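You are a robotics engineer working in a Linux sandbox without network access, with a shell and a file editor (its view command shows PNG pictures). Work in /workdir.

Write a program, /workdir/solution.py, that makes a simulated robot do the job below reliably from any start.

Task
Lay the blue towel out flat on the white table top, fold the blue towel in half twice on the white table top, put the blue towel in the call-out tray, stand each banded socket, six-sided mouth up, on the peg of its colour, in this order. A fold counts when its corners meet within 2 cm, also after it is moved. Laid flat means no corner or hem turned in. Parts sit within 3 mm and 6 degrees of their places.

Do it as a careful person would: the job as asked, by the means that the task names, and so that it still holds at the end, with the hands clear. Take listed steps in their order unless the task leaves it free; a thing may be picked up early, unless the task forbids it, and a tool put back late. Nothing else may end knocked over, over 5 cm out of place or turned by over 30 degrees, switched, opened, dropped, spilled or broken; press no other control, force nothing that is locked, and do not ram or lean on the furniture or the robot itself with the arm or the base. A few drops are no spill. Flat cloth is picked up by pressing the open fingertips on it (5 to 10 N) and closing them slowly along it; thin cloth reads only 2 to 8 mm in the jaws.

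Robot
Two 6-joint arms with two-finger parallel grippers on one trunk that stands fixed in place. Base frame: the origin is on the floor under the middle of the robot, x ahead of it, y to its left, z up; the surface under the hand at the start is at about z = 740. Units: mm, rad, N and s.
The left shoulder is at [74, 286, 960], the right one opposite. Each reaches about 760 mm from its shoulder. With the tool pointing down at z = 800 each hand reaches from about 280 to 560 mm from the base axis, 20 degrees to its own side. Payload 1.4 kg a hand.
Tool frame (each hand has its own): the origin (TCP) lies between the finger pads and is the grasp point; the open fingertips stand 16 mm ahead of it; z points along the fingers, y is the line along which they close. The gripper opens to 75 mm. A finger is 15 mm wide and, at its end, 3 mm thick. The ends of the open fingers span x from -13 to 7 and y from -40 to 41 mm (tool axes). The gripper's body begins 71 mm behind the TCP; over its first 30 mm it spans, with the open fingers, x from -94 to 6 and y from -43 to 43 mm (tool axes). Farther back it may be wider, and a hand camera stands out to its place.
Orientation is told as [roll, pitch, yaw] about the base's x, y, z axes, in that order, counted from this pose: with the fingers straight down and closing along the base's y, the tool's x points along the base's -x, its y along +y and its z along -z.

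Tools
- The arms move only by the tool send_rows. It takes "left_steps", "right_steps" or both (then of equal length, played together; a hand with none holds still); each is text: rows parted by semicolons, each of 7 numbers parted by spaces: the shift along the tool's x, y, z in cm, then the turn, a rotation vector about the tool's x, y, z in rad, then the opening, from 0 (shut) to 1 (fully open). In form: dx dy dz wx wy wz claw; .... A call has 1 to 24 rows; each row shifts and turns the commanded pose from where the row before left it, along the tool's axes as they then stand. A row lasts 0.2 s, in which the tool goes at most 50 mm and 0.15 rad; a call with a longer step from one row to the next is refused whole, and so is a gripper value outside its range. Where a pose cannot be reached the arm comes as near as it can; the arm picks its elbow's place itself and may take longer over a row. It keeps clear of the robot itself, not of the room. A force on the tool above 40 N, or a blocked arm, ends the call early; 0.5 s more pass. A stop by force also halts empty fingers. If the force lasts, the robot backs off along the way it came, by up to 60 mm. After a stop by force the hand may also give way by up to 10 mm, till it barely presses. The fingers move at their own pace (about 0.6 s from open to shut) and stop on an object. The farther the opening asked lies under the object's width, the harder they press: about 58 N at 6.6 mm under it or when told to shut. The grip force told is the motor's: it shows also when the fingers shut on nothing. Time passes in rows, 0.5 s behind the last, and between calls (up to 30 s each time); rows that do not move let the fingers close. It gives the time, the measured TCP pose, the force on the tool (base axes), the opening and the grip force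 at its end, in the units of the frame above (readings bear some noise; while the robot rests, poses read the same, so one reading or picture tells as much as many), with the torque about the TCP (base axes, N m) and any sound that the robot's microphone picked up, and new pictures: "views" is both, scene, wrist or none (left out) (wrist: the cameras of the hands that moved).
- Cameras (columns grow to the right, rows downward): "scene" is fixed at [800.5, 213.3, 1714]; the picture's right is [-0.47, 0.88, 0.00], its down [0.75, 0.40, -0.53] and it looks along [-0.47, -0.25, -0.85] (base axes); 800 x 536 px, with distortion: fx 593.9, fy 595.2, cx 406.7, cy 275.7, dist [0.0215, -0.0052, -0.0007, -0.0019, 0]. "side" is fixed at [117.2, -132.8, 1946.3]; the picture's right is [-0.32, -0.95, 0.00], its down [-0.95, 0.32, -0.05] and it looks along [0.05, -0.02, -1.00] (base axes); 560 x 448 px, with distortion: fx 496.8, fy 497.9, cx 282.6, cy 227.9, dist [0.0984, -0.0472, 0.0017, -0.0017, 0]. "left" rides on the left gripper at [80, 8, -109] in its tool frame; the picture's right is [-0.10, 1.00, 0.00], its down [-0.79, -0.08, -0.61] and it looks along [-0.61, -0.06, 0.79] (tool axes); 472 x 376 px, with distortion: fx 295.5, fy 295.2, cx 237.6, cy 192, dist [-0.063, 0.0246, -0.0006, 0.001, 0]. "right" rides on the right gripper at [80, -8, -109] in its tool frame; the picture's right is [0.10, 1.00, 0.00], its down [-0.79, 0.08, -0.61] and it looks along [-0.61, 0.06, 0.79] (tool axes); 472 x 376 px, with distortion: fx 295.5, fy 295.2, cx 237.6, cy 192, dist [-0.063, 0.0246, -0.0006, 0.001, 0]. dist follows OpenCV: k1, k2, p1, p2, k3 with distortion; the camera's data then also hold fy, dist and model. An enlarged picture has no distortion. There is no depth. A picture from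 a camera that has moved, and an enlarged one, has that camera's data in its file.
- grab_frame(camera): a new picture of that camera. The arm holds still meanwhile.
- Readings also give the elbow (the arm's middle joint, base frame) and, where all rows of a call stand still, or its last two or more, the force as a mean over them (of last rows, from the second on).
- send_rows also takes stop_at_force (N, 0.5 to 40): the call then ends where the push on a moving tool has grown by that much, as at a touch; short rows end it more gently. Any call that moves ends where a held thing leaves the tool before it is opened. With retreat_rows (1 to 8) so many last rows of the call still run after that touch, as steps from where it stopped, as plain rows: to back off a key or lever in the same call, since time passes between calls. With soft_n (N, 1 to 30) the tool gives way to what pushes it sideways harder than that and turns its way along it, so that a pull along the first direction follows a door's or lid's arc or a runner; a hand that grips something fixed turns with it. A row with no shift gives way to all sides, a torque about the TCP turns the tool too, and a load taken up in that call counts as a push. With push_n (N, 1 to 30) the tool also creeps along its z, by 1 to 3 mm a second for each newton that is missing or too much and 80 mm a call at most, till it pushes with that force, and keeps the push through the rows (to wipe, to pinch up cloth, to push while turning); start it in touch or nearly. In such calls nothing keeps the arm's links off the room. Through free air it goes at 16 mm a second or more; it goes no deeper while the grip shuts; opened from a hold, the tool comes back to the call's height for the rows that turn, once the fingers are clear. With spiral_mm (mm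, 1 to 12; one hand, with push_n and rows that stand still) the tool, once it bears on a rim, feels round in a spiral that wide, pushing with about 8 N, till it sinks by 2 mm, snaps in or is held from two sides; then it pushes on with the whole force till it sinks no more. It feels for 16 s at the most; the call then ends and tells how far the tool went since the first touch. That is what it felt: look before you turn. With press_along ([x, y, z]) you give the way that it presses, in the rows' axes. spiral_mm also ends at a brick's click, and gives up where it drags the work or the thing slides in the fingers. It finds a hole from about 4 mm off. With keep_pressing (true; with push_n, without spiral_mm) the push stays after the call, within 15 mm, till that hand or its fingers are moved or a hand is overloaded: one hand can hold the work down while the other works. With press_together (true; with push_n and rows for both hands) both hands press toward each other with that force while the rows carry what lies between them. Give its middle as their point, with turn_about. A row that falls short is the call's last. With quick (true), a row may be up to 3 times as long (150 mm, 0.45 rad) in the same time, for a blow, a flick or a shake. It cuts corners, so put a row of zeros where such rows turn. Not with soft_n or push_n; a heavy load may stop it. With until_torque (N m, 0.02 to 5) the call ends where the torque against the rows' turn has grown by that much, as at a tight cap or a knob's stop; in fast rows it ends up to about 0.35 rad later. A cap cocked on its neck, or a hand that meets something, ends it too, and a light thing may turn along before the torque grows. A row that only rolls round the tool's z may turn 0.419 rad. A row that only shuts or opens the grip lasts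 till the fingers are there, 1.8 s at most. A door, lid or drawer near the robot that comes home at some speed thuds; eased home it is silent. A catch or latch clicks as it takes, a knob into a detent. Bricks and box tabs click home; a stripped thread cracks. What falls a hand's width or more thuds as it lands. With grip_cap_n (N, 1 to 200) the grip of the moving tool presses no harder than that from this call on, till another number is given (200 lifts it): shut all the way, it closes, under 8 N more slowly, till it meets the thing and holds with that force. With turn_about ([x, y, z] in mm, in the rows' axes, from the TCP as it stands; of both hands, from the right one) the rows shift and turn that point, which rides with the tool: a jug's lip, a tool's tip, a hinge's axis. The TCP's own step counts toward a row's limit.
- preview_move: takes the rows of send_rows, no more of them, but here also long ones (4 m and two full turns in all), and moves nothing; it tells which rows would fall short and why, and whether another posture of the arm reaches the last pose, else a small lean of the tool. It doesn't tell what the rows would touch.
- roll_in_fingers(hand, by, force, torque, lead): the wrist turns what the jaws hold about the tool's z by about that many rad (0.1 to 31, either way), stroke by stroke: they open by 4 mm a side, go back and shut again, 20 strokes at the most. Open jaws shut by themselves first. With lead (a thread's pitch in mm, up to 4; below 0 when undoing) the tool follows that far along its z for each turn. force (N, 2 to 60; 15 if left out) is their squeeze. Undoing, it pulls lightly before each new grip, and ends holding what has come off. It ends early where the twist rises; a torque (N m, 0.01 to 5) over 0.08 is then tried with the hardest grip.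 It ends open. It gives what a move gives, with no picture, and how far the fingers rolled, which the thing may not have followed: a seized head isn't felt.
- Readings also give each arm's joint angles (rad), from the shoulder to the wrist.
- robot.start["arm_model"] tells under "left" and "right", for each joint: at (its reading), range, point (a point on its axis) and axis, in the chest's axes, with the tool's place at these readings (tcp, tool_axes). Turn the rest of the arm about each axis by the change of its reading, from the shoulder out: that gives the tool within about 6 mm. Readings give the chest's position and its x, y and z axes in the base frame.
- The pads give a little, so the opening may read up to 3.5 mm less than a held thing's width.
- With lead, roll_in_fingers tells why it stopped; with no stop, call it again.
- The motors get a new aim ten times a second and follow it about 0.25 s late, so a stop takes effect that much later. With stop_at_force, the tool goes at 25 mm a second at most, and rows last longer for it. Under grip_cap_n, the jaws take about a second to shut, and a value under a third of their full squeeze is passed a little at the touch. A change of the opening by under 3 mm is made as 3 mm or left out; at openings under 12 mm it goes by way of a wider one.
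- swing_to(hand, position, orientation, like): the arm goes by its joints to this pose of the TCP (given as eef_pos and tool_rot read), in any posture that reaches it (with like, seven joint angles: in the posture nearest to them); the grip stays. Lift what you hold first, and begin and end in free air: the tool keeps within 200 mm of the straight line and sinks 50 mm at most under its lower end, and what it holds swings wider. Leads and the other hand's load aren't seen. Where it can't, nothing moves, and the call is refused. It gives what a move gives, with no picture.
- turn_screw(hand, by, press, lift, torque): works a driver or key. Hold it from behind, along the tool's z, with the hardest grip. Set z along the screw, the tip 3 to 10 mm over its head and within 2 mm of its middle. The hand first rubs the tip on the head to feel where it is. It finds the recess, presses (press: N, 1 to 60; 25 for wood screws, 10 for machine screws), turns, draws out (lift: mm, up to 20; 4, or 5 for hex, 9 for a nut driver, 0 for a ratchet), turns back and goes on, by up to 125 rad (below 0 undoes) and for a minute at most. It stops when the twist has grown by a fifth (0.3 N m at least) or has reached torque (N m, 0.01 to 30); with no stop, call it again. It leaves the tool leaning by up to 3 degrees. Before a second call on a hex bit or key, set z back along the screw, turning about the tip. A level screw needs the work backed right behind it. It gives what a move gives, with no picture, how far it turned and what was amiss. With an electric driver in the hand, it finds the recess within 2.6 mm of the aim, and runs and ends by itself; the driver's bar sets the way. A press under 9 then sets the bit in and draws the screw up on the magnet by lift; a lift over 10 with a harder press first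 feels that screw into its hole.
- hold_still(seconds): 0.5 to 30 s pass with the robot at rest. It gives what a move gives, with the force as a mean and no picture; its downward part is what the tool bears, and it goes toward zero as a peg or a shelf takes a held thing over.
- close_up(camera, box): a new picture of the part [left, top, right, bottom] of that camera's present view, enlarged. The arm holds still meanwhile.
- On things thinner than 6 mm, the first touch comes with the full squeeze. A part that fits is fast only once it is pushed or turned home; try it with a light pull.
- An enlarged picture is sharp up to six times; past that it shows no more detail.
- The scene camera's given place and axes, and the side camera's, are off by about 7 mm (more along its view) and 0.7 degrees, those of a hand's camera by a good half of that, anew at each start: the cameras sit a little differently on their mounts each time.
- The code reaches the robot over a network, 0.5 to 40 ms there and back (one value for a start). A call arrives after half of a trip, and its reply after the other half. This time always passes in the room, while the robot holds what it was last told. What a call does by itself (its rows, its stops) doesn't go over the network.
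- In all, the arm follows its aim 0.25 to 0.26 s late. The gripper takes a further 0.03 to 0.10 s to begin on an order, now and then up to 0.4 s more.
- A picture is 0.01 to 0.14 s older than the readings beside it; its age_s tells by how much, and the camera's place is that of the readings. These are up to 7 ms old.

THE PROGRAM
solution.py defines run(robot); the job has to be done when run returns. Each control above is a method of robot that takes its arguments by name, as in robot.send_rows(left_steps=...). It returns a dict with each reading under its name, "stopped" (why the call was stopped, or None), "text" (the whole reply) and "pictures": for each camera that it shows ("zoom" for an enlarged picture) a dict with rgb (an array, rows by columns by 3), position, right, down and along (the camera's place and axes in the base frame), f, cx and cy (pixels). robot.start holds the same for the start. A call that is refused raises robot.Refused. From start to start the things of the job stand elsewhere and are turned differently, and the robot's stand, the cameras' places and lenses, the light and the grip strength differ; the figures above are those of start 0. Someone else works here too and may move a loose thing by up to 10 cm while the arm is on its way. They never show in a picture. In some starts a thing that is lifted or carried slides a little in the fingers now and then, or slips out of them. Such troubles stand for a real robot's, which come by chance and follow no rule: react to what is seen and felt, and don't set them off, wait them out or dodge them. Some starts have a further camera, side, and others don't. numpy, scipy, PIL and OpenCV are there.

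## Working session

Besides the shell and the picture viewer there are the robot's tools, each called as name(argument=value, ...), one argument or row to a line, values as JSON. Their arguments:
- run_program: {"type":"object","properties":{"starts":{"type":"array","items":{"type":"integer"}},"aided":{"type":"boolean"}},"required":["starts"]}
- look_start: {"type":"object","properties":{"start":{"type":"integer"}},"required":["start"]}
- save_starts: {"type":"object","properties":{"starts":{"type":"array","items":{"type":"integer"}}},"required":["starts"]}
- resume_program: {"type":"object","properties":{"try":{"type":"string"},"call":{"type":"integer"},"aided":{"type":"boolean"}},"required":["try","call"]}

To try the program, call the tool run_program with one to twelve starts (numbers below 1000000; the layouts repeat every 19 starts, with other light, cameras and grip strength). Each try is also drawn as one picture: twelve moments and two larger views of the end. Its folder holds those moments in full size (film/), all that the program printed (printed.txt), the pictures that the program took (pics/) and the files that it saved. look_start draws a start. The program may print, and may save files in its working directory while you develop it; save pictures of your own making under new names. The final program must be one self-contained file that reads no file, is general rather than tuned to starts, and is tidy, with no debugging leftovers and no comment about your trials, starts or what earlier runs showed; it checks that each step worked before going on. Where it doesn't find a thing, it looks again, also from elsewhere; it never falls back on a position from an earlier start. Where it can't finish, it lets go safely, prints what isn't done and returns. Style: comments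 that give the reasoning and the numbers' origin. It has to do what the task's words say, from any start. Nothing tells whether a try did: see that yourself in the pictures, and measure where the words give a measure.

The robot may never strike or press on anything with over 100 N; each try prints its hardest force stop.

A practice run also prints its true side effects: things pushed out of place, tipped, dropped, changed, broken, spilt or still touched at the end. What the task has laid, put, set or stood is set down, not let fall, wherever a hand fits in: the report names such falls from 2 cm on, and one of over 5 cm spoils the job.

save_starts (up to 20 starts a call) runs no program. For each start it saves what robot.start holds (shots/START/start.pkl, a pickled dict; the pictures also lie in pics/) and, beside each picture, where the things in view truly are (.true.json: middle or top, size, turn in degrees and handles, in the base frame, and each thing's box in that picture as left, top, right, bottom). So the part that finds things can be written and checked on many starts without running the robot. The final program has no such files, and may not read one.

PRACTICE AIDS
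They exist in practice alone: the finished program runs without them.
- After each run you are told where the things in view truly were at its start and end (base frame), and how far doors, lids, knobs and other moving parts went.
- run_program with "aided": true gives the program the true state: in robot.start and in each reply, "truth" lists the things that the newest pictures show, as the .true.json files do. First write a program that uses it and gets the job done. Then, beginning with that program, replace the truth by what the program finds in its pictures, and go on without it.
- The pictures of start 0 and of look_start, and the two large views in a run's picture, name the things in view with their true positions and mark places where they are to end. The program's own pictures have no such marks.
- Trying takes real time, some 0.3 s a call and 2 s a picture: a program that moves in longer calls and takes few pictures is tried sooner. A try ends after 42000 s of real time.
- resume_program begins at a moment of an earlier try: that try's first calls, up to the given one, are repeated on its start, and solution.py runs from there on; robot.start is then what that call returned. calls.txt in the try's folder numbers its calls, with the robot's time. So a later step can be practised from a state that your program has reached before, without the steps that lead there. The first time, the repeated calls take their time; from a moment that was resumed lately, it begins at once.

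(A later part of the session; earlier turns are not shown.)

```bash
cd /workdir; cat src/64_fold.py; sed -n 140,330p src/62_lay.py
```

```text
# ----------------------------------------------------------------------------------------------
# Planning the folds and the way into the tray
# ----------------------------------------------------------------------------------------------

PACKET_LONG, PACKET_WIDE = TOWEL_LONG / 2, TOWEL_SHORT / 2
# Outlines of a well-folded towel, as measured: folded once, folded twice, and lying in the bay, 4 mm nearer to the cameras.
STRIP, PACKET, PACKET_IN_BAY = (434.0, 145.0), (217.0, 151.0), (222.0, 152.0)
END_INSET = 22.0  # from the short hems to the pinches of the first fold
HALF_DROP = (TOWEL_SHORT - PINCH_OPENING) / 2  # how far the halves hang under these pinches
CREASE_GRIP, CREASE_OPENING = (25.0, 7.5), 45.0  # for the second fold: from the short hem and from the first crease
# The second fold's half circle: degrees, height, tilt, and what is added to the radius. It starts slack, so that the
# cloth buckles and is not dragged. It ends high, as the whole weight of the upper half would draw the lower one along.
PAGE_TURN = ((20, 60, 0.0, -8), (35, 60, 0.2, -8), (50, 50, 0.4, -8), *((angle, 45, 0.4, 0) for angle in range(65, 141, 15)),
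             (155, 55, 0.4, -1), (169, 55, 0.4, -3), (174.5, 35, 0.4, -5), (177.5, 15, 0.4, -5))
SPINE_OPENING, SPINE_DEEP = 36.0, 13.0  # from some 20 mm on, the inner finger pleats the top layer and draws it off the others
TRAILER = 110.0  # from the grip on the spine to the middle of what drags on the table
SCOOP_LEANS = (0.0, 0.1, -0.1, 0.2, -0.2, 0.3, -0.3, 0.4, -0.4, 0.5, 0.6)


def scoop_axes(yaw, lean, facing, layers, opening):
    """Tilted so that the outer fingertip runs on the table while the inner one bears on the layers."""
    return trailing(aim(yaw, lean), facing, layers / max(opening, 11.5))


class Bed:
    """Where the folded towel lies: from the first crease's left end, `along` that crease and `out` to the hems."""

    def __init__(self, corner, along, length=TOWEL_LONG):
        self.corner, self.along, self.out, self.length = at_height(corner, TABLE_Z), along, np.cross(UP, along), length

    def place(self, along, out, up=0.0):
        return self.corner + along * self.along + out * self.out + up * UP


class FoldPlans:
    """The hands' ways for a bed. Each plan comes with its strain: about the radians by which the arms'
    reach keeps the hands off their best poses, and infinity where there is no way."""

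    def __init__(self, shop):
        self.shop, self.rig = shop, shop.rig

    def best_bed(self):
        """The bed on which all three steps strain least. Swinging the hanging towel round would shift its halves."""
        shop, choices = self.shop, []
        for out, side, turn in product(range(45, 130, 15), range(-160, 50, 20), (-0.15, 0, 0.15)):
            bed = Bed(shop.lane.place(out, side), rot(turn * UP) @ shop.lane.side)
            corner = np.array([toward(angle) for angle in np.radians(np.arange(30, 151, 10))]) * np.hypot(PACKET_LONG + 10, PACKET_WIDE)
            swept = np.array([bed.place(along, out) for along in np.linspace(-10, TOWEL_LONG + 10, 9) for out in (-5, 60, 120, 190)]
                             + [bed.place(PACKET_LONG + along, out) for along, out, _ in corner])
            if shop.gap(swept).min() > 15 and shop.edge.depth(swept).min() > 10:
                choices.append((self.first_fold(bed)[0] + abs(turn) + abs(side) / 1000, bed))
        best = (np.inf, None)
        for strain, bed in sorted(choices, key=lambda choice: choice[0]):
            strain += self.page_turn(Bed(bed.place(0, -12), bed.along))[0] if strain < best[0] else 0  # the crease may land this much nearer
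            strain += self.into_tray(Bed(bed.place(PACKET_LONG, 0), bed.along))[0] if strain < best[0] else 0
            best = min(best, (strain, bed), key=lambda choice: choice[0])
        if best[1] is None:
            raise GiveUp('there is no place on the table where the hands can fold the towel')
        log('bed', '%.2f' % best[0], fmt(best[1].corner), '%.0f' % np.degrees(heading(best[1].along)))
        return best[1]

    def first_fold(self, bed, leans=(0.4, 0.2)):
        """Strain and poses that lower the hanging halves and draw them toward the robot, crease first.

        The fingers trail where the arm needs that for its reach.
        """
        paths, strain = {}, 0.0
        for hand, along, lean in zip(HANDS, (END_INSET, TOWEL_LONG - END_INSET), leans):
            paths[hand], R = [], aim(heading(bed.along), lean)
            for out, up in ((190, HALF_DROP + 37), (186, HALF_DROP + 12), (136, HALF_DROP - 16), (36, 24), (16, SET_DOWN + 2)):
                tip = bed.place(along, out, up)
                trail = next((t for t in np.arange(0, 0.9, 0.1) if self.rig.room(hand, tip, trailing(R, -bed.out, t)) > 0.05), None)
                if trail is None:
                    return np.inf, None
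                paths[hand].append((tip, trailing(R, -bed.out, trail)))
                strain += trail / 6
        return strain, paths

    @staticmethod
    def half_circle(bed, lean):
        """Poses that lead the crease's left end round its middle to the right end. The fingers lean only at the start."""
        poses = []
        for angle, up, tilt, more in PAGE_TURN:
            spoke = rot(-np.radians(angle) * UP) @ -bed.along
            tip = bed.place(bed.length / 2, 0, up) + (bed.length / 2 - CREASE_GRIP[0] + more) * spoke
            poses.append((tip, trailing(aim(heading(spoke), lean * max(1 - angle / 140, 0)), np.cross(spoke, UP), tilt)))
        return poses

    def page_turn(self, bed):
        """Strain, and the right hand's lean at the crease's left end."""
        for lean in SCOOP_LEANS:
            scoop = [(bed.place(*CREASE_GRIP, up), scoop_axes(heading(-bed.along), lean, -bed.out, 3, CREASE_OPENING)) for up in (0, 30, 60, 100)]
            if all(self.rig.room('right', *pose) > 0.08 for pose in scoop + self.half_circle(bed, lean)):
                return 2 * abs(lean), lean
        return np.inf, None

    def drag_way(self, packet):
        """The fingers' way with the spine, from the packet's left end over the tray's near rim into the bay.

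        The packet follows like a trailer. Lists the fingers' place and the packet's heading.
        """
        forward, step = self.shop.into_bay(), 10.0
        # The way keeps to the left, the first crease's side, so that the loose corners stay off the bay's wall.
        wall = at_height(self.shop.rail.place(BAY_CENTRE) - BAY_HALF[1] * forward + 8 * np.cross(UP, forward), TABLE_Z)
        tip, course = packet.place(SPINE_DEEP + 15, PACKET_WIDE / 2), heading(-packet.along)
        tail, way, last = tip + TRAILER * packet.along, [], PACKET_LONG - SPINE_DEEP + 20
        while (tip - wall) @ forward < last and len(way) < 150:
            ahead = wall + ((tip - wall) @ forward + 70) * forward
            course += np.clip(wrap(heading(ahead - tip) - course), -step / 80, step / 80)
            tip = tip + step * toward(course)
            tail = tip - TRAILER * unit(tip - tail)
            # The rim is 28 mm high, and the spine droops beside the fingers.
            up = np.interp((tip - wall) @ forward, [-110, -45, 20, 90, last - 20, last], [28, 48, 56, 52, 42, 26])
            way.append((tip + up * UP, heading(tip - tail)))
        return way[::-1][::4][::-1]

    def into_tray(self, packet):
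        """Strain, hand, spot and yaw and lean for the scoop, and poses into the bay."""
        rig, shop, way, best = self.rig, self.shop, self.drag_way(packet), (np.inf, None, None, None)
        tails = np.array([tip - TRAILER * toward(course) for tip, course in way])
        crossing = np.abs(shop.rail.tray_gap(tails) - 60).argmin()
        strain = 2 * abs(wrap(way[crossing][1] - heading(shop.into_bay()))) + sum(dist(tails, place).min() < 115 for place in shop.sockets.values())
        spot, facing = packet.place(SPINE_DEEP - SPINE_OPENING / 2, PACKET_WIDE / 2), -packet.along
        for hand, turn in product(HANDS, (-np.pi / 2, np.pi / 2)):
            yaw = heading(facing) + turn
            for lean in SCOOP_LEANS:
                first, last = (scoop_axes(yaw, lean, facing, 4, opening) for opening in (SPINE_OPENING, 0))
                if min(rig.room(hand, spot, first), rig.room(hand, spot + 120 * UP, first), rig.room(hand, spot - 45 * facing, last)) > 0.06:
                    steps = [self.drawing(hand, tip, course, turn) for tip, course in way]
                    best = min(best, (strain + 2 * abs(lean) + max(off for off, _ in steps), hand, (spot, yaw, lean), [pose for _, pose in steps]),
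                               key=lambda choice: choice[0])
                    break
        return best

    def drawing(self, hand, tip, course, turn):
        """Strain and pose of a hand that draws the packet. It leans outward and lags in its turn as its reach needs."""
        tipping = np.cross(unit(at_height(tip - SHOULDER[hand], 0)), UP)
        for lean, lag in sorted(product(np.arange(0, 1.25, 0.1), np.arange(-0.6, 0.61, 0.15)), key=lambda off: np.abs(off).sum()):
            R = rot(tipping * lean) @ trailing(aim(course + turn + lag), toward(course), 0.3)
            if self.rig.room(hand, tip, R, 0) > 0.05:
                return lean + abs(lag), (tip, R)
        return np.inf, None


# ----------------------------------------------------------------------------------------------
# Folding the towel and putting it in the tray
# ----------------------------------------------------------------------------------------------

class Towel(Laying):
    def __init__(self, shop):
        super().__init__(shop)
        self.plans = FoldPlans(shop)
        self.along = shop.lane.side  # the way that the towel's long hems run
        self.strip, self.retries = STRIP, 0

    def fold_into_tray(self):
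        """Takes the towel from state to state. A step that has left it as it lay is tried again;
        if that does not help, or if a step has spoilt it, it is laid out anew."""
        steps = self.fold_lengthwise, self.fold_across, self.put_in_tray
        states = (self.is_flat,
                  lambda outline: self.is_folded(outline, self.strip, loose=[2, 3]),
                  lambda outline: self.is_folded(outline, PACKET, loose=[2]),
                  self.is_in_tray)
        outline, done = self.lay_out(False), 0
        while done < len(steps):
            made = steps[done](outline)
            self.put_down()
            outline = self.survey()[0]
            log('STEP', done, made); fold_data(self, done + made)
            if made and states[done + 1](outline):
                done, self.retries = done + 1, 0
            elif self.retries < 2 and states[done](outline):
                self.retries += 1
            else:
                outline, done, self.retries = self.lay_out(True), 0, 0

    def fold_lengthwise(self, outline):
        """Both hands pinch the towel along its middle and lift it: the ridge becomes the crease,
        and the halves hang corner to corner. Then it is laid on the table again."""
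        rig, bed = self.rig, self.plans.best_bed()
        box = outline.rectangle(self.lane.side)
        ends = np.array([box[0] + box[3], box[1] + box[2]]) / 2
        along = unit(ends[1] - ends[0])
        self.strip = np.maximum(STRIP, [dist(*ends), 0])  # a mosaic can show the towel a little too long
        spots = ends + np.outer([END_INSET, -END_INSET], along)
        # A hand keeps one lean all the way, so as not to wring the crease.
        leans = [[lean for lean in np.arange(0, 0.81, 0.05) if all(rig.room(hand, spot + up * UP, aim(heading(along), lean)) > 0.06 for up in (0, 90))]
                 for hand, spot in zip(HANDS, spots)]
        _, leans = min(((self.plans.first_fold(bed, pair)[0] + sum(pair), pair) for pair in product(*leans)), default=(np.inf, None))
        log('fold1', _, leans)
        if leans is None or leans[0] > 0.57 and not self.retries:  # leaning more, the left hand bends the crease's end
            self.draw(outline, ends[0] + 45 * along, np.outer((50, 35, 20), unit(at_height(SHOULDER['left'] - spots[0], 0))))
            return False
        grips = self.aim_at(outline, {hand: (spot, aim(heading(along), lean)) for hand, spot, lean in zip(HANDS, spots, leans)}, 100)
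        if not (grips and self.close_on(grips)):
            return False
        if not self.carry({hand: [(at_height(rig.tip(hand), CLOTH_Z + HALF_DROP + 40), rig.axes(hand))] for hand in HANDS}, speed=100):
            return False
        spare = dist(*spots) - (TOWEL_LONG - 2 * END_INSET)
        paths = self.plans.first_fold(bed, leans)[1]
        paths['right'] = [(tip + spare * bed.along, R) for tip, R in paths['right']]
        if not self.carry(paths, speed=100):
            return False
        self.let_go(HANDS, -bed.out)
        self.middle, self.along = bed.place(TOWEL_LONG / 2, PACKET_WIDE / 2), bed.along
        return True

    def bed_of(self, outline):
        """Set by the far corners, so that a fold across the bed's middle brings these together."""
        box = outline.rectangle(self.along)
        along = unit(box[2] - box[3])
        return Bed(box[0], along, (box[2] + box[3] - 2 * box[0]) @ along)

    def scoop(self, hand, spot, yaw, lean, facing, layers, opening):
        """Takes all layers at a folded edge: the inner finger pins them while the outer one runs under them
        from the bare table. The hand follows by half of the jaws' stroke, which keeps the inner finger at rest."""
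        def motion(a, b):
            before, after = (scoop_axes(yaw, lean, facing, layers, gap) for gap in (a, b))
            return np.r_[(b - a) / 2 * facing, rotvec(after @ before.T)]

        R = trailing(scoop_axes(yaw, lean, facing, layers, opening), facing, 0.06 * self.retries)  # the outer finger may have run over the edge
        return self.close_on({hand: (spot, R)}, opening, 7.5, 2.0 * layers, motion=motion)

    def fold_across(self, outline):
        """The right hand scoops up the crease at the left end, and turns that half over like a page.

        The crease is stiff and leads the rest of the half round with it, so the layers stay as they lie.
        The hand's own camera first finds both of the crease's ends.
        """
        seen = self.bed_of(outline)
        lean, ends = self.plans.page_turn(seen)[1], []
        log('fold2', fmt(seen.corner), '%.0f' % np.degrees(heading(seen.along)), lean, '%.0f' % seen.length)
        if lean is None:
            return False
        for along, R in ((seen.length - CREASE_GRIP[0], trailing(aim(heading(seen.along)), -seen.out, 0.2)),
                         (CREASE_GRIP[0], scoop_axes(heading(-seen.along), lean, -seen.out, 3, CREASE_OPENING))):
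            exact = self.aim_at(outline, {'right': (seen.place(along, CREASE_GRIP[1]), R)}, 120)
            if exact is None:
                return False
            ends.append(exact['right'][0])
        along = unit(ends[0] - ends[1])
        bed = Bed(Bed(ends[1], along).place(*np.negative(CREASE_GRIP)), along, dist(*ends) + 2 * CREASE_GRIP[0])
< truncated lines 245-249 >
...oses[-2:]}, speed=SLOW)):
            return False
        snap(self, 'turned')
        self.let_go(['right'], -bed.out, 34.0)
        self.middle, self.along = bed.place(1.5 * PACKET_LONG, PACKET_WIDE / 2), bed.along
        return True

    def put_in_tray(self, outline):
        """Scoops up the packet's spine and draws it over the rim. The rest stays flat, so the layers keep their places."""
        rig = self.rig
        self.shop.follow_tray()
        packet, forward = self.bed_of(outline), self.shop.into_bay()
        _, hand, grip, poses = self.plans.into_tray(packet)
        log('into tray', hand, '%.2f' % _, grip and grip[2])
        if hand is None:
            return False
        spot, yaw, lean = grip
        spot = spot + 3 * self.retries * packet.along  # a spine that got away is taken deeper
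        exact = self.aim_at(outline, {hand: (spot, scoop_axes(yaw, lean, -packet.along, 4, SPINE_OPENING))}, 120)
        if not (exact and self.scoop(hand, exact[hand][0], yaw, lean, -packet.along, 4, SPINE_OPENING)):
            return False
        snap(self, 'scooped')
        if not self.carry({hand: poses}, speed=80):
            return False
        snap(self, 'dragged')
        R = rig.axes(hand)
        ahead = 25 * R[:, 1] * np.sign(R[:, 1] @ forward)
        rig.jaws[hand] = 50.0  # the outer finger makes way for the spine to unroll, and must not sink in doing so
        rig.shift(hand, at_height(ahead, abs(ahead[2])), speed=SLOW, rest=2)
        rig.shift(hand, 20 * UP - 50 * R[:, 2], speed=SLOW)
        self.middle, self.along = poses[-1][0] - 70 * forward, -forward
        return True

    def is_folded(self, outline, size, loose=(), behind_rim=False):
        """Layers that miss each other by the task's 20 mm make a side 10 mm too long or, if they are turned against
        each other, leave the `loose` corners 9 mm blunt. A corner that is turned in leaves the outline blunter still,
        or shows as a line on the layers under it.

        A mosaic's scale is unsure by 2 %, and its pictures are taken from so low that the tray's rim can hide a part.
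        """
        box = outline.rectangle(self.along)
        over = dist(box, np.roll(box, -1, 0)) - np.tile(size, 2)
        blunt = dist(box[:, None], outline.rim).min(1)
        log('folded? over', fmt(over), 'blunt', fmt(blunt), 'area %.3f' % (outline.area / np.prod(size)), 'line %.3f' % outline.sharpest_line(box[2]))
        most = 12.0 if self.by_mosaic else 8.5
        whole = behind_rim and self.by_mosaic or over.min() > -most and blunt.max() < 16 and all(blunt[k] < 8.5 for k in loose)
        return whole and over.max() < most and outline.area < 1.07 * np.prod(size) and outline.sharpest_line(box[2]) < 0.033

    def is_in_tray(self, outline):
        self.shop.follow_tray()
        rail = self.shop.rail
        beyond = (np.abs(rail.local(outline.rim) - BAY_CENTRE)[:, :2] - BAY_HALF).max()
        log('beyond the bay %.0f' % beyond)
        return self.is_folded(outline, PACKET_IN_BAY, behind_rim=True) and beyond < 8
            snap(self, 'astride')
            # Half of the jaws' stroke would keep that finger at rest, but the soft arm falls short of what it is told.
            self.slide_jaws(list(exact), FULL_OPENING, PINCH_FORCE, lambda before, after: np.r_[0.7 * (after - before) * way, 0, 0, 0])
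            snap(self, 'spread')
            self.rig.shift(grip[0], 50 * UP, speed=120)

    def draw(self, outline, spot, ways):
        """Draws the open towel by a spot near its leading hem, along the first of the ways that keeps it off tray and sockets."""
        way = next((way for way in ways if self.shop.gap(outline.rim + way).min() > 8), ways[-1])
        grip = self.stroking_hand([spot, spot + way], heading(self.lane.side) + np.arange(-1.5, 1.6, 0.5))
        exact = grip and self.aim_at(outline, {grip[0]: (spot, grip[1])}, 120)
        log('DRAW OUT', fmt(way), grip and grip[0], bool(exact))
        if exact and self.touch_down(exact, 0.0, WIPE_FORCE):
            step = np.r_[self.rig.axes(grip[0]).T @ way / 12 / 10, 0, 0, 0, 0]
            self.rig.send({grip[0]: [step] * 12}, **self.pressing(exact, WIPE_FORCE))
            self.rig.shift(grip[0], 50 * UP, speed=120)

    def likely_corners(self, outlines):
        """The first outline's corners. One that lies on the table is in the same place in all views."""
        corners = outlines[0].corners()
        for other in outlines[1:]:
            seconds = other.corners()
            for corner in corners:
                same = [c.trust for c in seconds if dist(c.point, corner.point) < 12]
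                corner.trust = (corner.trust + max(same, default=0.0)) / 2
        return corners

    def take_any_corner(self, outlines):
        """The right hand pinches what looks most like a corner; the nearer it is, the longer the towel hangs.
        Smooth cloth is preferred, as a pinch through folds keeps the towel bunched.

        What it cannot reach, the left hand takes, so as to put it down in the lane.
        """
        outline, corners = outlines[0], self.likely_corners(outlines)
        for hand in ('right', 'left'):
            choices = []
            for corner in corners:
                grip = self.plan_pinch(outline, hand, corner.point, heading(corner.point - outline.middle) + np.pi / 2)
                if grip:
                    known = self.known_corner is not None and dist(corner.point, self.known_corner) < 65
                    missed = sum(dist(corner.point, point) < 25 for point in self.missed_corners)
                    rough = min(outline.sharpest_line(grip[2], reach=45, inset=7, percent=97), 0.05)
                    worth = corner.trust + 0.3 * known - missed - 12 * rough + dist(corner.point, outline.middle) / 600 - grip[0] / 200
                    choices.append((worth + self.random.uniform(0, 0.2), corner.point, grip[1:]))
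            if choices:
                _, point, grip = max(choices, key=lambda choice: choice[0])
                taken = self.pinch_corners({hand: grip})
                self.known_corner, self.missed_corners = None, [] if taken else self.missed_corners + [point]
                return taken and hand == 'right'
        return False

    def hanging_place(self):
        """A spot over the lane that is far enough from both shoulders for level fingers."""
        spots = np.array([self.lane.place(out, side) for out in range(100, 300, 20) for side in range(0, 400, 20)])
        cost = (np.abs(dist(spots, SHOULDER['left']) - 590) + 2 * np.maximum(320 - dist(spots, SHOULDER['right']), 0)
                + 2 * np.maximum(dist(spots, SHOULDER['right']) - 400, 0) + np.maximum(150 - self.shop.gap(spots), 0))
        return spots[cost.argmin()]

    def take_lowest_corner(self):
        """Wherever the towel hangs from, its lowest point is a corner. The left hand takes that in the air."""
        rig, place = self.rig, self.hanging_place()
        facing = heading(place - SHOULDER['right'])
        clear = 200 if self.lane.gap(rig.tip('right')) < 30 else LONGEST_HANG
        if not self.carry({'right': [rig.within_reach('right', at_height(rig.tip('right'), TABLE_Z + clear), rig.axes('right')),
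                                     (at_height(place, max(1200, TABLE_Z + clear)), aim(facing, 1.1)), (at_height(place, HANG_Z), aim(facing, 1.95))]}, speed=200):
            return False
        yaw, lowest = heading(place - SHOULDER['left']), at_height(place, TIP_Z)
        for twist in (0.7, -0.7, 0.35, 0):
            rig.jaws['left'] = FULL_OPENING
            held, views = rig.tip('right'), []
            for turn, back in ((0, 220), (-0.6, 190), (0.5, 190), (0, 90)):
                lean = 1.5 if back > 100 else 1.6 + max(lowest[2] - 1020, 0) / 550
                R = aim(yaw + (-0.1 if turn > 0 else turn), lean)  # facing it from the right, the wrist would meet the post
                rig.move({'left': rig.way_to('left', lowest - back * aim(yaw + turn, lean)[:, 2], R)}, speed=240, rest=1)
                views.append(rig.look('left'))
                if turn >= 0:
                    lowest = lowest_point(views, held, lambda view, points: rig.clear_of_fingers('left', view, points))
                if not self.holds('right'):
                    return False
                too_high = 200 if lowest is None else min(lowest[2] - TIP_Z, 200)
                if too_high > 90 and held[2] > HANG_Z - 30:  # a short hang is lowered to the left hand
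                    self.carry({'right': [(held - too_high * UP, rig.axes('right'))]}, speed=150)
                    lowest = at_height(place, TIP_Z)
                    break
                if lowest is None:
                    return False
            else:
                log('lowest', fmt(lowest)); true_corners()
                rig.go('left', lowest + BITE * UP + 26 * R[:, 2], R, speed=100, rest=1)
                rig.set_jaws('left', [50, 25, 0, 0, 0])
                if self.holds('left') and rig.opening('left') < JAMMED:
                    return True
                # A corner that shows its face meets the jaws with its hems, and jams or springs out. So the towel is turned.
                rig.set_jaws('left', [FULL_OPENING] * 3)
                rig.shift('left', -160 * R[:, 2], speed=120)
                self.carry({'right': [(rig.tip('right'), aim(facing + twist, 1.95))]})
        return False

    def take_long_hem(self):
        """The left hand keeps its corner while the right one moves to the other end of its long hem.

        Held by a diagonal, the towel lies down as two triangles. The long hem must be the upper
        one's, since what lies on a hem stays draped over it when it is lifted; laying the towel
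        outward instead puts the other triangle on top. Returns the hands' span.
        """
        rig, lane = self.rig, self.lane
        span = self.hang(DROP + 100)
        for _ in range(3):
            # Under a diagonal the side corners hang 170 to 250 mm deep.
            if not (span and self.carry(self.hem_poses(span, [(lane.depth, 290), (lane.depth, 255), (lane.depth - 150, 170), (60, 30), (40, 20)]), speed=130)):
                return None
            self.middle = lane.place(TOWEL_SHORT / 2, span / 2)
            outline, corner = self.free_hem_end(rig.tip('right'))
            if corner is None and outline.area > 0.65 * TOWEL_AREA:  # it was the hem already
                return self.hang(DROP + 130)
            if corner is None and span > 330:
                if not (self.carry(self.hem_poses(span, [(60, 200), (15, 290)]), speed=170)
                        and self.carry(self.hem_poses(span, [(15, 255), (170, 165), (300, 30), (320, 20)],
                                                      [(15, 255), (110, 190), (150, 110), (150, 100)]), speed=130)):
                    return None
                released = rig.tip('right')
                self.let_go(['right'])
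                self.park(['right'])
                outline, corner = self.free_hem_end(released)
            else:
                self.let_go(['right'])
            grip = corner is not None and self.plan_pinch(outline, 'right', corner, heading(corner - rig.tip('left')))
            if not (grip and self.pinch_corners({'right': grip[1:]})):
                break
            span = self.hang(DROP + 130)
            if not span or span < LONGEST_HEM_SPAN:
                return span
        else:
            return None
        # The kept corner is a true one. Hung from that next time, the towel comes down by a diagonal.
        if self.carry({'left': rig.carry_poses('left', [lane.place(70, 0, 2 * SET_DOWN)], heading(lane.side))}, speed=100):
            self.known_corner = rig.tip('left')
            self.let_go(['left'])
        return None

    def free_hem_end(self, other):
        """An outline and a corner in it, away from the `other` one, from which a long hem runs uncovered to the left hand."""
        held = self.rig.tip('left')
        outlines = self.survey(park=False)
        choices = [(outline.hem_evidence(corner.point, held), corner.trust, outline, corner.point)
                   for outline in outlines for corner in outline.corners()
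                   if 0.75 < np.linalg.norm(corner.point - held) / TOWEL_LONG < 1.03 and dist(corner.point, other) > 150]
        log('hem ends', ' '.join('%s %.2f %.2f' % (fmt(c[3]), c[0], c[1]) for c in choices))
        choices = [choice for choice in choices if choice[0] > 0.5 and not choice[2].runs_under(choice[3], held)]
        return max(choices, key=lambda choice: choice[0] + choice[1] / 2)[2:] if choices else (outlines[0], None)

    def hang(self, up, taut=False):
        """Lifts the towel between the hands and pulls it taut. Returns their span, or None if it slipped."""
        rig = self.rig
        span = np.linalg.norm(rig.tip('right') - rig.tip('left')) - (0 if taut else 10)
        ends = self.hem_poses(span, [(150, up)])
        rise = max(TABLE_Z + 190 - min(rig.tip(hand)[2] for hand in HANDS), 0)
        if not self.carry({hand: [rig.within_reach(hand, rig.tip(hand) + rise * UP, rig.axes(hand))] + ends[hand] for hand in HANDS}, speed=170):
            return None
        if not all(rig.reached(hand, ends[hand][0][0]) for hand in HANDS) and not self.carry(ends):
            return None
        span = span if taut else self.stretch()
        log('span', span); rig.look('scene'); true_corners()
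        return span

    def stretch(self):
        """The right hand creeps away till the cloth is taut. The push is told beyond the joints'
        friction, which would set off a stop by force at once."""
        rig, span = self.rig, 0.0
        while all(map(self.holds, HANDS)):
            line = rig.tip('right') - rig.tip('left')
            if np.linalg.norm(line) < span + 12 or np.linalg.norm(line) > TOWEL_DIAGONAL:
                return np.linalg.norm(line) - 12  # this much the pull has stretched it
            span = np.linalg.norm(line)
            rig.set_jaws('right', [0] * 12, push_n=4.0, press_along=(rig.axes('right').T @ unit(line)).tolist())
        return None

    def lay_outward(self, span):
        """The lower hem meets the table on a gentle slope, which turns it backward wherever it hangs
        between 170 and 260 mm deep. How the held hem lands does not matter."""
        last = min(self.lane.depth - 40, 290)
        if not self.carry(self.hem_poses(span, [(10, 310), (10, 265), (145, 170), (last, 75), (last - 40, 20)]), speed=130):
            return False
        self.let_go(HANDS)
        self.middle = self.lane.place(TOWEL_SHORT / 2, span / 2)
        return True

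    def lay_inward(self, span):
        """Draws the towel toward the robot. The hem hangs over the pinch's ridge like a flap; sinking
        a little backward at the end turns it forward, under the leading fingertips."""
        first = self.lane.depth
```

```bash
cd /workdir; sed -n 1,260p src/60_towel.py
```

```text
# ----------------------------------------------------------------------------------------------
# Taking hold of the towel and letting it go
# ----------------------------------------------------------------------------------------------

PINCH_OPENING = 48.0  # the towel is stiff: between fingers much closer than 40 mm it does not buckle up
PINCH_FORCE = 7.0     # the task asks for 5 to 10 N
WIPE_FORCE = 2.5      # enough to draw the whole towel along
INSET = 9.0           # of the fingertips from the outline
HELD = INSET + 1.5 + PINCH_OPENING  # from the hem to where the cloth leaves the inner finger
SET_DOWN = 8.0        # height of the fingers' ends over the cloth's bed when they let go
SLOW = 60.0           # mm/s near things: the arm stops 0.25 s late, and at this pace stays well under 100 N
ARM_GAP = 60.0
FOREARM_HALF = 60.0   # half of the arm's widest link, from pictures
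LONGEST_HANG = 500.0  # held this high near a corner, the towel clears the tray and the sockets


class Cloth:
    def __init__(self, shop):
        self.shop, self.rig, self.lane = shop, shop.rig, shop.lane
        self.middle = shop.lane.place(TOWEL_SHORT / 2, 100)
        self.by_mosaic = len(shop.rig.fixed) < 2

    def park(self, hands=HANDS):
        """A hem can catch on a fingertip and would then be dragged along. So hands that come from the cloth
        first rise straight up, till the towel's own weight strips it off."""
        rig = self.rig
        low = [hand for hand in hands if rig.tip(hand)[2] < TABLE_Z + 120]
        if low:
            rig.jaws.update({hand: FULL_OPENING for hand in low})
            rig.move({hand: [rig.within_reach(hand, at_height(rig.tip(hand), TABLE_Z + up), rig.axes(hand), margin=0.25)
                             for up in (150, 250, 340)] for hand in low}, speed=240)
        rig.park(hands)

    def survey(self, park=True):
        """The towel's outlines, the one seen most from above first. A hand looks too if the fixed cameras
        do not show all of it, or if there is only the one that looks at a slant."""
        rig = self.rig
        if park:
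            self.park()
        for half in (340, 520):
            square = [self.middle + (x, y, 0) for x in (-half, half) for y in (-half, half)]
            outlines = self.outlines_in([rig.look_at(name, square) for name in rig.fixed], half + 100)
            whole = [o for o in outlines if self.in_full_view(o)]
            if whole or not park:
                break
        if park and (not whole or self.by_mosaic):
            whole = self.look_from_above(outlines) + whole
        if not (whole or outlines):
            raise GiveUp('the towel was not found')
        outlines = sorted(whole or outlines, key=lambda o: -unit(o.view.p - o.middle)[2])
        self.middle = outlines[0].middle
        return outlines

    def look_from_above(self, outlines):
        """The nearer hand takes pictures from high up, till they cover the towel and its surroundings.
        Returns the outline in their mosaic as a list of one, or of none if that does not show it all."""
        def steeply_seen(view, points):
            return rig.clear_of_fingers(hand, view, points) & (dist(points, view.p) < 0.8 * (view.p[2] - CLOTH_Z))

        rig, pieces, found = self.rig, [], []
        self.middle = outlines[0].middle if outlines else self.middle
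        hand = min(HANDS, key=lambda hand: dist(self.middle, SHOULDER[hand]))
        plan = Plan(at_height(self.middle, CLOTH_Z), 440, 1.0)
        spots, poses = plan.points()[::20, ::20].reshape(-1, 3), rig.lookouts(hand, self.middle)
        worths = np.array([steeply_seen(view, spots) * (1 - dist(spots, view.p) / 1000) for view in (rig.outlook_from(hand, *pose) for pose in poses)])
        while len(pieces) < 6:
            rims = [outline.rim[::20] for outline in found + outlines]
            gains = worths @ (dist(spots[:, None], np.vstack(rims)).min(1) < 35 if rims else np.ones(len(spots)))
            if gains.max() < 2:
                break
            rig.move({hand: rig.way_to(hand, *poses[gains.argmax()])}, speed=240, rest=1)
            view = rig.look(hand)
            worths[gains.argmax()] = worths[:, steeply_seen(view, spots)] = 0
            pieces.append((view, steeply_seen(view, plan.points())))
            found = self.outlines_in([mosaic(plan, pieces)], 440)
        log('mosaic', hand, len(poses), [fmt(view.p) for view, _ in pieces])
        rig.park([hand])
        return [o for o in found if np.isfinite([o.view.sample(o.rim + 6 * toward(k * np.pi / 2)) for k in range(4)]).all()]

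    def outlines_in(self, views, half):
        return [o for o in (Outline(view, self.middle, half, self.shop.rail.covers) for view in views) if o.found]

    def in_full_view(self, outline):
        arms = np.vstack([self.rig.body(hand, *self.rig.pose(hand)) for hand in HANDS])
        view, rim = outline.view, outline.rim[::10]
        sights = (rim - view.p) / np.linalg.norm(rim - view.p, axis=1, keepdims=True)
        return view.shows(rim, 3).all() and np.linalg.norm(np.cross(sights[:, None], arms - view.p), axis=-1).min() > FOREARM_HALF

    def holds(self, hand):
        return self.rig.jaws[hand] == 0 and self.rig.opening(hand) > 0.7  # empty jaws read 0, cloth 1.3 mm or more

    def plan_pinch(self, outline, hand, corner, yaw):
        """Cost, aim, spot and tool axes of the best pinch at a corner, or None if it is out of reach.

        The ridge should run along `yaw`, where the cloth will be pulled taut; it then leaves no pleat.
        """
        rig, best = self.rig, None
        for turn in (0, 0.25, -0.25, 0.5, -0.5, 0.8, -0.8, 1.2, -1.2, 1.57):
            for flip in (0, np.pi):
                cost = 40 * abs(turn) + 8 * flip
                spot = outline.pinch_spot(corner, aim(yaw + turn), PINCH_OPENING, INSET, self.shop.free_for_fingers)
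                if spot is None or (best and cost + dist(spot, corner) >= best[0]):
                    continue
                deeper = spot + np.outer(range(0, 41 if chest_gap(spot) < 110 else 1, 10), AHEAD)  # next to the chest, it may have to be
                spot, lean = next(((spot, lean) for spot in deeper
                                   for lean in [rig.least_lean(hand, [spot, spot + 40 * UP], yaw + turn + flip)] if lean is not None), (None, None))
                if spot is None:
                    continue
                R = aim(yaw + turn + flip, lean)
                cost += dist(spot, corner) + 25 * abs(lean)
                if (best is None or cost < best[0]) and min(rig.arm_gap({hand: (spot + up * UP, R)}) for up in (0, 65, 130)) > ARM_GAP:
                    best = cost, spot if dist(spot, deeper[0]) > 5 else corner, spot, R
        return best

    def hover(self, hand, spot, R, height):
        """Brings the open hand over a spot. Returns its camera's view, or None if it did not get there."""
        rig = self.rig
        rig.jaws[hand] = FULL_OPENING
        over = rig.within_reach(hand, at_height(spot, TABLE_Z) + height * R[:, 2] / R[2, 2], R)
        rig.move({hand: rig.way_to(hand, *over)}, speed=240, rest=1)
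        return rig.look(hand) if rig.reached(hand, over[0]) else None

    def aim_at_corner(self, hand, corner, spot, R, opening, inset):
        """The hand's own camera settles the last millimetres. None if the towel no longer lies as it was seen."""
        view = self.hover(hand, spot, R, 65)
        near = view and Outline(view, spot, 130, self.shop.rail.covers, least_area=1200, bridge=31)  # sheen leaves pale streaks
        exact = near.pinch_spot(corner, R, opening, inset, self.shop.free_for_fingers) if near and near.found else None
        if exact is None or dist(exact, spot) > 47:
            return None
        # A raised corner misleads a leaning camera, and the spot may lie just out of reach. Then the planned one has a say.
        goals = (spot + share * (exact - spot) for share in (1, 0.7, 0.35, 0))
        poses = (self.rig.within_reach(hand, at_height(goal, self.shop.bed(goal)), R, margin=0.04) for goal in goals)
        return next((pose for pose in poses if np.linalg.norm(pose[0] - spot) < max(30, 0.65 * opening)), None)

    def pinch_corners(self, grips):
        """Takes the cloth at corners: {hand: (aim, spot, axes)}. Where layers lie on each other, it takes a wider and firmer pinch."""
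        for opening, inset, force in ((PINCH_OPENING, INSET, PINCH_FORCE), (56.0, 14.0, 10.0), (72.0, 12.0, 15.0)):
            poses = {}
            for hand in [hand for hand in grips if not self.holds(hand)]:
                poses[hand] = self.aim_at_corner(hand, *grips[hand], opening, inset)
                if poses[hand] is None:
                    return False
            if not poses or self.close_on(poses, opening, force):
                return True
        return False

    def aim_at(self, outline, poses, height):
        """Corrects poses on the flat or folded towel by the hands' cameras, which see its hems from `height`.
        None if the towel no longer lies as it was seen."""
        exact = {}
        for hand, (spot, R) in poses.items():
            view = self.hover(hand, spot, R, height / R[2, 2] ** 2)  # a leaning camera sees the table only far ahead
            spot = view and outline.as_seen(spot, view, lambda points: self.rig.clear_of_fingers(hand, view, points))
            if spot is None:
                return None
            exact[hand] = at_height(spot, TABLE_Z), R
        return exact

    def pressing(self, hands, force):
        down = unit(sum(self.rig.axes(hand).T @ -UP for hand in hands))
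        return dict(push_n=force, press_along=down.tolist())

    def slide_jaws(self, hands, opening, force, motion=lambda a, b: np.zeros(6)):
        """Opens or shuts fingertips that press on the cloth, 6 mm a row. `motion` gives the hand's shift
        and turn in the base's axes while the opening goes from a to b."""
        rig = self.rig
        rig.jaws.update({hand: opening for hand in hands})
        for _ in range(5):  # a ridge that buckles between the fingers can pass for a loss and end the call
            now = max(rig.opening(hand) for hand in hands)
            openings = np.r_[np.linspace(now, opening, int(abs(opening - now) / 6) + 2), [opening] * 3]
            rows = {hand: [] for hand in hands}
            for hand in hands:
                R = rig.axes(hand)
                for a, b in zip(openings, openings[1:]):
                    shift, turn = np.split(motion(a, b), 2)
                    rows[hand].append(np.r_[R.T @ shift / 10, R.T @ turn, a / FULL_OPENING])  # the arm lags the jaws by a row
                    R = rot(turn) @ R
            if LOST not in (rig.send(rows, **self.pressing(hands, force)) or ''):
                break

    def touch_down(self, poses, opening, force, thick=2.0):
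        rig, hands = self.rig, list(poses)
        rig.jaws.update({hand: opening for hand in hands})
        for height, speed in ((45, 150), (thick + 12, SLOW), (thick + 5, SLOW)):  # each step makes good what the last one fell short of
            goals = {hand: [(spot + height * UP, R)] for hand, (spot, R) in poses.items()}
            if rig.move(goals, speed=speed) or not all(rig.reached(hand, goals[hand][0][0]) for hand in hands):
                return False
        for hand in hands:
            rig.set_jaws(hand, [opening] * 8, **self.pressing([hand], force))
        return True

    def close_on(self, poses, opening=PINCH_OPENING, force=PINCH_FORCE, thick=2.0, **motion):
        if not self.touch_down(poses, opening, force, thick):
            return False
        rig = self.rig
        self.slide_jaws(list(poses), 0, force, **motion)
        return self.carry({hand: [(at_height(rig.tip(hand), spot[2] + 25 + thick), rig.axes(hand) if motion else R)]
                           for hand, (spot, R) in poses.items()}, speed=100)

    def carry(self, paths, **options):
        """Moves hands that hold cloth. Tells whether they got there and all still hold it."""
        for attempt in range(6):
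            stopped = self.rig.move(paths, **options)
            if not (stopped and (LOST in stopped or stopped == FELL_SHORT and attempt < 2) and all(map(self.holds, paths))):
                break
            # A ridge that settles in the jaws can pass for a loss and end the call; go on from there.
            passed = min(np.linalg.norm([pose[0] - self.rig.tip(hand) for pose in path], axis=1).argmin() for hand, path in paths.items())
            paths = {hand: path[passed:] for hand, path in paths.items()}
        return not stopped and all(map(self.holds, paths))

    def let_go(self, hands, along=np.zeros(3), opening=PINCH_OPENING):
        """Opens the fingers. Moving by half the opening meanwhile keeps the trailing finger at rest;
        a tilted hand also rises, or its lower finger would sink onto the cloth and drag it."""
        rig = self.rig
        rig.jaws.update({hand: opening for hand in hands})
        rig.move({hand: [(rig.tip(hand) + (along + abs(rig.axes(hand)[2, 1]) * UP) * opening / 2, rig.axes(hand))] for hand in hands}, speed=SLOW, rest=2)
        rig.shift(hands, UP * 50, speed=120)

    def back_off(self, hand):
        """Opens the fingers and draws them out of the cloth the way they point."""
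        self.rig.set_jaws(hand, [30] * 2)
        self.rig.shift(hand, -90 * self.rig.axes(hand)[:, 2], speed=120)

    def wipe(self, steps):
        """Both hands press lightly on the near corners and draw them toward the robot and apart.

        A step is (toward, apart, opening). Pressing harder, the fingertips would stick to the table.
        """
        rig, lane = self.rig, self.lane
        rig.jaws.update({hand: steps[-1][2] for hand in HANDS})
        rig.send({hand: [np.r_[rig.axes(hand).T @ (way * apart * lane.side - near * lane.out) / 10, 0, 0, 0, gap / FULL_OPENING]
                         for near, apart, gap in steps] for hand, way in zip(HANDS, (-1, 1))}, **self.pressing(HANDS, WIPE_FORCE))
        rig.move({hand: [(rig.tip(hand) + by, rig.axes(hand)) for by in (20 * UP, 60 * UP + 20 * lane.out)] for hand in HANDS}, speed=120)

    def put_down(self):
        """Draws whatever is still held onto the lane in a line, so that nothing falls and no heap forms."""
        rig, lane = self.rig, self.lane
        if all(map(self.holds, HANDS)) and np.linalg.norm(rig.tip('left') - rig.tip('right')) < 220:  # too close to move side by side
            self.back_off('left')
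        hands = [hand for hand in HANDS if self.holds(hand)]
        self.park([hand for hand in HANDS if hand not in hands])
        for _ in range(2 if hands else 0):
            paths = {}
            for hand in hands:
                tip, way = rig.tip(hand), []
                if tip[2] > TABLE_Z + 60 or lane.gap(tip) > 30:
                    side = np.clip((tip - lane.origin) @ lane.side, 15, TOWEL_LONG)
                    first, last = (side, side) if len(hands) == 2 else (60, 400) if hand == 'right' else (120, 15)
                    high = np.clip(tip[2] - TABLE_Z, 220 if lane.gap(tip) < 30 else LONGEST_HANG, LONGEST_HANG)
                    way = [at_height(tip, TABLE_Z + high), lane.place(240, first, high), lane.place(240, first, min(high, 380))]
                    tip = lane.place(60, last)
                paths[hand] = rig.carry_poses(hand, way + [at_height(tip, CLOTH_Z + 2 * SET_DOWN)], yaw_of(rig.axes(hand)))
            if self.carry(paths, speed=150) or all(rig.tip(hand)[2] < TABLE_Z + 60 for hand in hands if self.holds(hand)):
                break
        if hands:
            self.let_go(hands)
            self.middle = lane.place(TOWEL_SHORT / 2, TOWEL_LONG / 2)
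```

```bash
cd /workdir; for s in 138 143; do echo == $s; grep -v "^  #\|^$\|as_seen\|survey at\|diagonals" runs/158_start$s/log.txt | sed -n '/towel begins/,$p' | cut -c1-170; done
```

```text
== 138
towel begins at 60 t84 lane [195,-250,742] [1.0,0.0,0.0] 324.0
     towel [[465,-304,747],[351,-328,741],[208,-356,741],[277,-271,741]] 0.17 top 837.0 apart ['109', '262']
flat? short by [353,88,348,66] area 0.157 blunt [6,3,13,2] turn True
lowest [423,-194,1026]
     towel [[394,-275,1281],[403,-168,1153],[427,-187,1016],[362,-272,1111]] 0.1 top 1385.0 apart ['140', '281']
span 356.2001951525639
     towel [[307,-611,993],[307,-395,1078],[338,-238,1065],[350,-433,904]] 0.17 top 1108.0 apart ['183', '381']
     towel [[179,-576,741],[233,-376,770],[214,-268,793],[379,-458,742]] 0.29 top 811.0 apart ['170', '314']
hem ends 
     towel [[427,-559,741],[354,-368,776],[342,-229,843],[331,-393,742]] 0.26 top 874.0 apart ['155', '356']
hem ends 
LAY outward None
     towel [[435,-542,741],[322,-360,746],[231,-229,748],[313,-383,742]] 0.3 top 782.0 apart ['160', '374']
flat? short by [66,187,49,235] area 0.284 blunt [9,9,6,27] turn False
lowest [388,-239,1031]
     towel [[390,-287,1195],[407,-208,1125],[383,-245,1027],[314,-245,1207]] 0.11 top 1376.0 apart ['107', '193']
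span 321.2961985228701
     towel [[357,-557,903],[345,-317,1047],[333,-229,1074],[364,-449,962]] 0.16 top 1122.0 apart ['123', '371']
     towel [[341,-588,741],[510,-408,741],[209,-273,803],[321,-441,747]] 0.49 top 808.0 apart ['192', '347']
hem ends [416,-595,742] 0.25 0.08 [387,-606,742] 0.41 0.09
LAY outward None
     towel [[325,-564,741],[514,-410,741],[262,-182,742],[327,-412,745]] 0.56 top 779.0 apart ['187', '387']
flat? short by [169,-64,199,-23] area 0.551 blunt [6,138,10,13] turn True
near hem [[264,-183,742],[237,-527,742]] 346 None
LAY outward False
     towel [[325,-564,741],[514,-410,741],[262,-182,742],[327,-412,745]] 0.56 top 779.0 apart ['187', '387']
flat? short by [168,-64,200,-23] area 0.551 blunt [7,139,10,13] turn True
near hem [[264,-183,742],[232,-523,742]] 342 None
LAY outward False
     towel [[325,-564,741],[514,-410,741],[262,-182,742],[327,-412,745]] 0.56 top 779.0 apart ['187', '387']
flat? short by [168,-63,200,-23] area 0.551 blunt [7,138,10,12] turn True
near hem [[264,-183,742],[232,-523,742]] 341 None
LAY outward False
     towel [[325,-564,741],[514,-410,741],[262,-182,742],[327,-412,745]] 0.56 top 779.0 apart ['187', '387']
flat? short by [168,-65,200,-23] area 0.551 blunt [7,139,11,12] turn True
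lowest [355,-170,1079]
     towel [[370,-224,1240],[391,-262,1513],[395,-289,1163],[369,-158,1081]] 0.15 top 1522.0 apart ['157', '445']
span 408.04856253056266
     towel [[317,-575,856],[362,-700,1060],[314,-391,913],[355,-235,1073]] 0.2 top 1109.0 apart ['227', '465']
     towel [[386,-579,741],[248,-688,741],[332,-364,746],[213,-253,787]] 0.37 top 808.0 apart ['176', '439']
hem ends [385,-576,742] 0.88 0.81
notch [289,-422,742] 0.0014 0.0030
     towel [[263,-573,742],[546,-626,741],[320,-352,741],[356,-233,844]] 0.46 top 874.0 apart ['228', '449']
hem ends [263,-570,742] 0.77 0.84 [263,-568,742] 0.83 0.82
notch [309,-429,742] 0.0007 0.0091
notch [314,-417,742] 0.0001 0.0122
LAY outward None
     towel [[263,-572,742],[551,-589,741],[295,-346,741],[274,-228,752]] 0.47 top 789.0 apart ['228', '455']
flat? short by [-24,64,1,74] area 0.456 blunt [144,118,6,16] turn False
lowest [369,-234,1045]
     towel [[379,-265,1484],[396,-295,1260],[358,-240,1040],[339,-266,1129]] 0.1 top 1515.0 apart ['146', '445']
span 435.6801035175517
     towel [[332,-717,1051],[376,-528,898],[326,-230,1098],[363,-386,897]] 0.19 top 1121.0 apart ['247', '489']
     towel [[217,-704,741],[438,-561,746],[252,-251,804],[393,-391,759]] 0.5 top 808.0 apart ['204', '459']
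hem ends [436,-558,742] 0.93 0.81
notch [353,-457,742] 0.0098 0.0007
span 360.196823222167
     towel [[338,-676,871],[361,-655,1108],[322,-236,1129],[385,-265,896]] 0.14 top 1145.0 apart ['243', '510']
LAY outward 360.196823222167
     towel [[267,-664,741],[477,-654,747],[399,-267,796],[333,-272,747]] 0.69 top 806.0 apart ['210', '422']
flat? short by [22,82,26,108] area 0.674 blunt [28,4,4,8] turn True
near hem [[324,-238,742],[268,-659,742]] 425 outward
span 371.81379457867814
     towel [[329,-660,1037],[347,-644,807],[375,-215,830],[356,-285,1005]] 0.22 top 1066.0 apart ['231', '493']
LAY outward 371.81379457867814
Not done: the towel is not folded in the tray, and the sockets are not on their pegs (the towel would not lie flat).
RES end t656 wall 1953
== 143
towel begins at 59 t87 lane [195,-220,742] [1.0,0.0,0.0] 359.0
     towel [[491,-271,741],[374,-292,741],[209,-337,741],[300,-242,741]] 0.19 top 817.0 apart ['119', '290']
flat? short by [344,54,341,59] area 0.185 blunt [12,6,10,1] turn False
lowest [361,-100,1020]
     towel [[340,-222,1029],[445,-179,1038],[397,-329,1323],[379,-247,1314]] 0.1 top 1385.0 apart ['113', '325']
lowest [371,-144,1029]
     towel [[347,-186,1032],[455,-223,1041],[316,-309,1325],[363,-241,1318]] 0.11 top 1388.0 apart ['115', '328']
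lowest [354,-104,1025]
     towel [[329,-228,1030],[419,-166,1037],[427,-320,1325],[383,-246,1317]] 0.1 top 1386.0 apart ['110', '327']
LAY outward False
     towel [[373,-291,751],[485,-340,748],[378,-593,741],[248,-651,741]] 0.38 top 792.0 apart ['142', '391']
flat? short by [79,179,81,158] area 0.380 blunt [2,27,13,2] turn True
lowest [402,-166,1025]
     towel [[382,-262,1044],[397,-168,1020],[439,-210,1282],[395,-259,1386]] 0.1 top 1441.0 apart ['123', '377']
span 388.30149453418716
     towel [[309,-329,879],[324,-201,1103],[384,-441,1071],[365,-658,1042]] 0.27 top 1123.0 apart ['235', '463']
     towel [[420,-346,742],[231,-215,799],[287,-446,746],[238,-658,741]] 0.42 top 801.0 apart ['218', '446']
hem ends 
     towel [[289,-317,742],[332,-212,884],[457,-342,747],[522,-590,741]] 0.41 top 889.0 apart ['181', '446']
hem ends [211,-521,742] 0.92 0.08
notch [275,-384,742] 0.0032 0.0022
LAY outward None
     towel [[272,-313,743],[242,-208,754],[441,-324,741],[526,-573,741]] 0.45 top 789.0 apart ['169', '463']
flat? short by [328,-103,314,-112] area 0.440 blunt [7,9,21,16] turn False
lowest [426,-168,1074]
     towel [[361,-233,1133],[426,-165,1068],[403,-184,1305],[393,-237,1502]] 0.14 top 1526.0 apart ['184', '441']
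span 426.68414426346123
     towel [[316,-385,869],[334,-207,1085],[302,-454,1089],[362,-689,1058]] 0.23 top 1117.0 apart ['245', '483']
     towel [[425,-395,743],[240,-210,785],[203,-452,747],[239,-673,741]] 0.46 top 798.0 apart ['229', '465']
hem ends 
     towel [[320,-365,746],[338,-208,864],[366,-429,746],[548,-608,742]] 0.39 top 880.0 apart ['197', '468']
hem ends 
LAY outward None
     towel [[301,-359,744],[257,-208,741],[349,-415,747],[553,-568,742]] 0.43 top 781.0 apart ['157', '466']
flat? short by [28,122,-15,189] area 0.418 blunt [5,99,18,5] turn True
lowest [383,-259,1083]
     towel [[357,-192,1340],[374,-211,1497],[447,-240,1148],[391,-258,1078]] 0.11 top 1529.0 apart ['159', '422']
lowest [394,-268,1084]
     towel [[335,-203,1341],[369,-211,1499],[445,-199,1143],[396,-263,1076]] 0.11 top 1528.0 apart ['162', '427']
span 375.85375451219676
     towel [[365,-576,902],[346,-627,1059],[358,-368,935],[345,-237,1060]] 0.2 top 1101.0 apart ['182', '390']
     towel [[402,-593,742],[240,-618,750],[413,-375,741],[244,-219,748]] 0.44 top 787.0 apart ['218', '406']
hem ends [404,-592,742] 0.44 0.77 [402,-596,742] 0.38 0.68
     towel [[392,-509,741],[555,-572,741],[320,-312,752],[346,-214,824]] 0.27 top 853.0 apart ['175', '423']
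hem ends 
LAY outward None
     towel [[381,-491,741],[548,-540,741],[295,-298,741],[262,-203,752]] 0.3 top 787.0 apart ['174', '442']
flat? short by [-13,148,42,203] area 0.298 blunt [1,95,2,23] turn True
lowest [423,-262,1108]
     towel [[374,-189,1151],[433,-266,1104],[416,-149,1342],[397,-225,1487]] 0.12 top 1523.0 apart ['165', '387']
stopped 0.2
LAY outward None
     towel [[412,-363,741],[405,-446,741],[194,-447,741],[259,-660,741]] 0.37 top 782.0 apart ['211', '335']
flat? short by [195,138,104,143] area 0.377 blunt [11,3,14,21] turn False
lowest [417,-173,1014]
     towel [[418,-170,1009],[407,-243,1103],[381,-228,1472],[444,-215,1226]] 0.1 top 1493.0 apart ['131', '468']
span 473.15601078268054
     towel [[342,-219,1067],[336,-386,936],[337,-739,1055],[338,-556,846]] 0.16 top 1115.0 apart ['213', '520']
     towel [[238,-208,760],[367,-396,741],[220,-723,743],[446,-573,741]] 0.52 top 792.0 apart ['229', '516']
hem ends [448,-571,742] 0.73 0.76 [448,-574,742] 0.96 0.54
notch [343,-434,742] 0.0052 0.0029
notch [340,-436,742] 0.0202 0.0006
span 387.5103127516684
     towel [[341,-223,1098],[302,-254,936],[357,-645,878],[379,-656,1110]] 0.15 top 1145.0 apart ['233', '477']
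LAY outward 387.5103127516684
Not done: the towel is not folded in the tray, and the sockets are not on their pegs (the towel would not lie flat).
RES end t750 wall 2587
```

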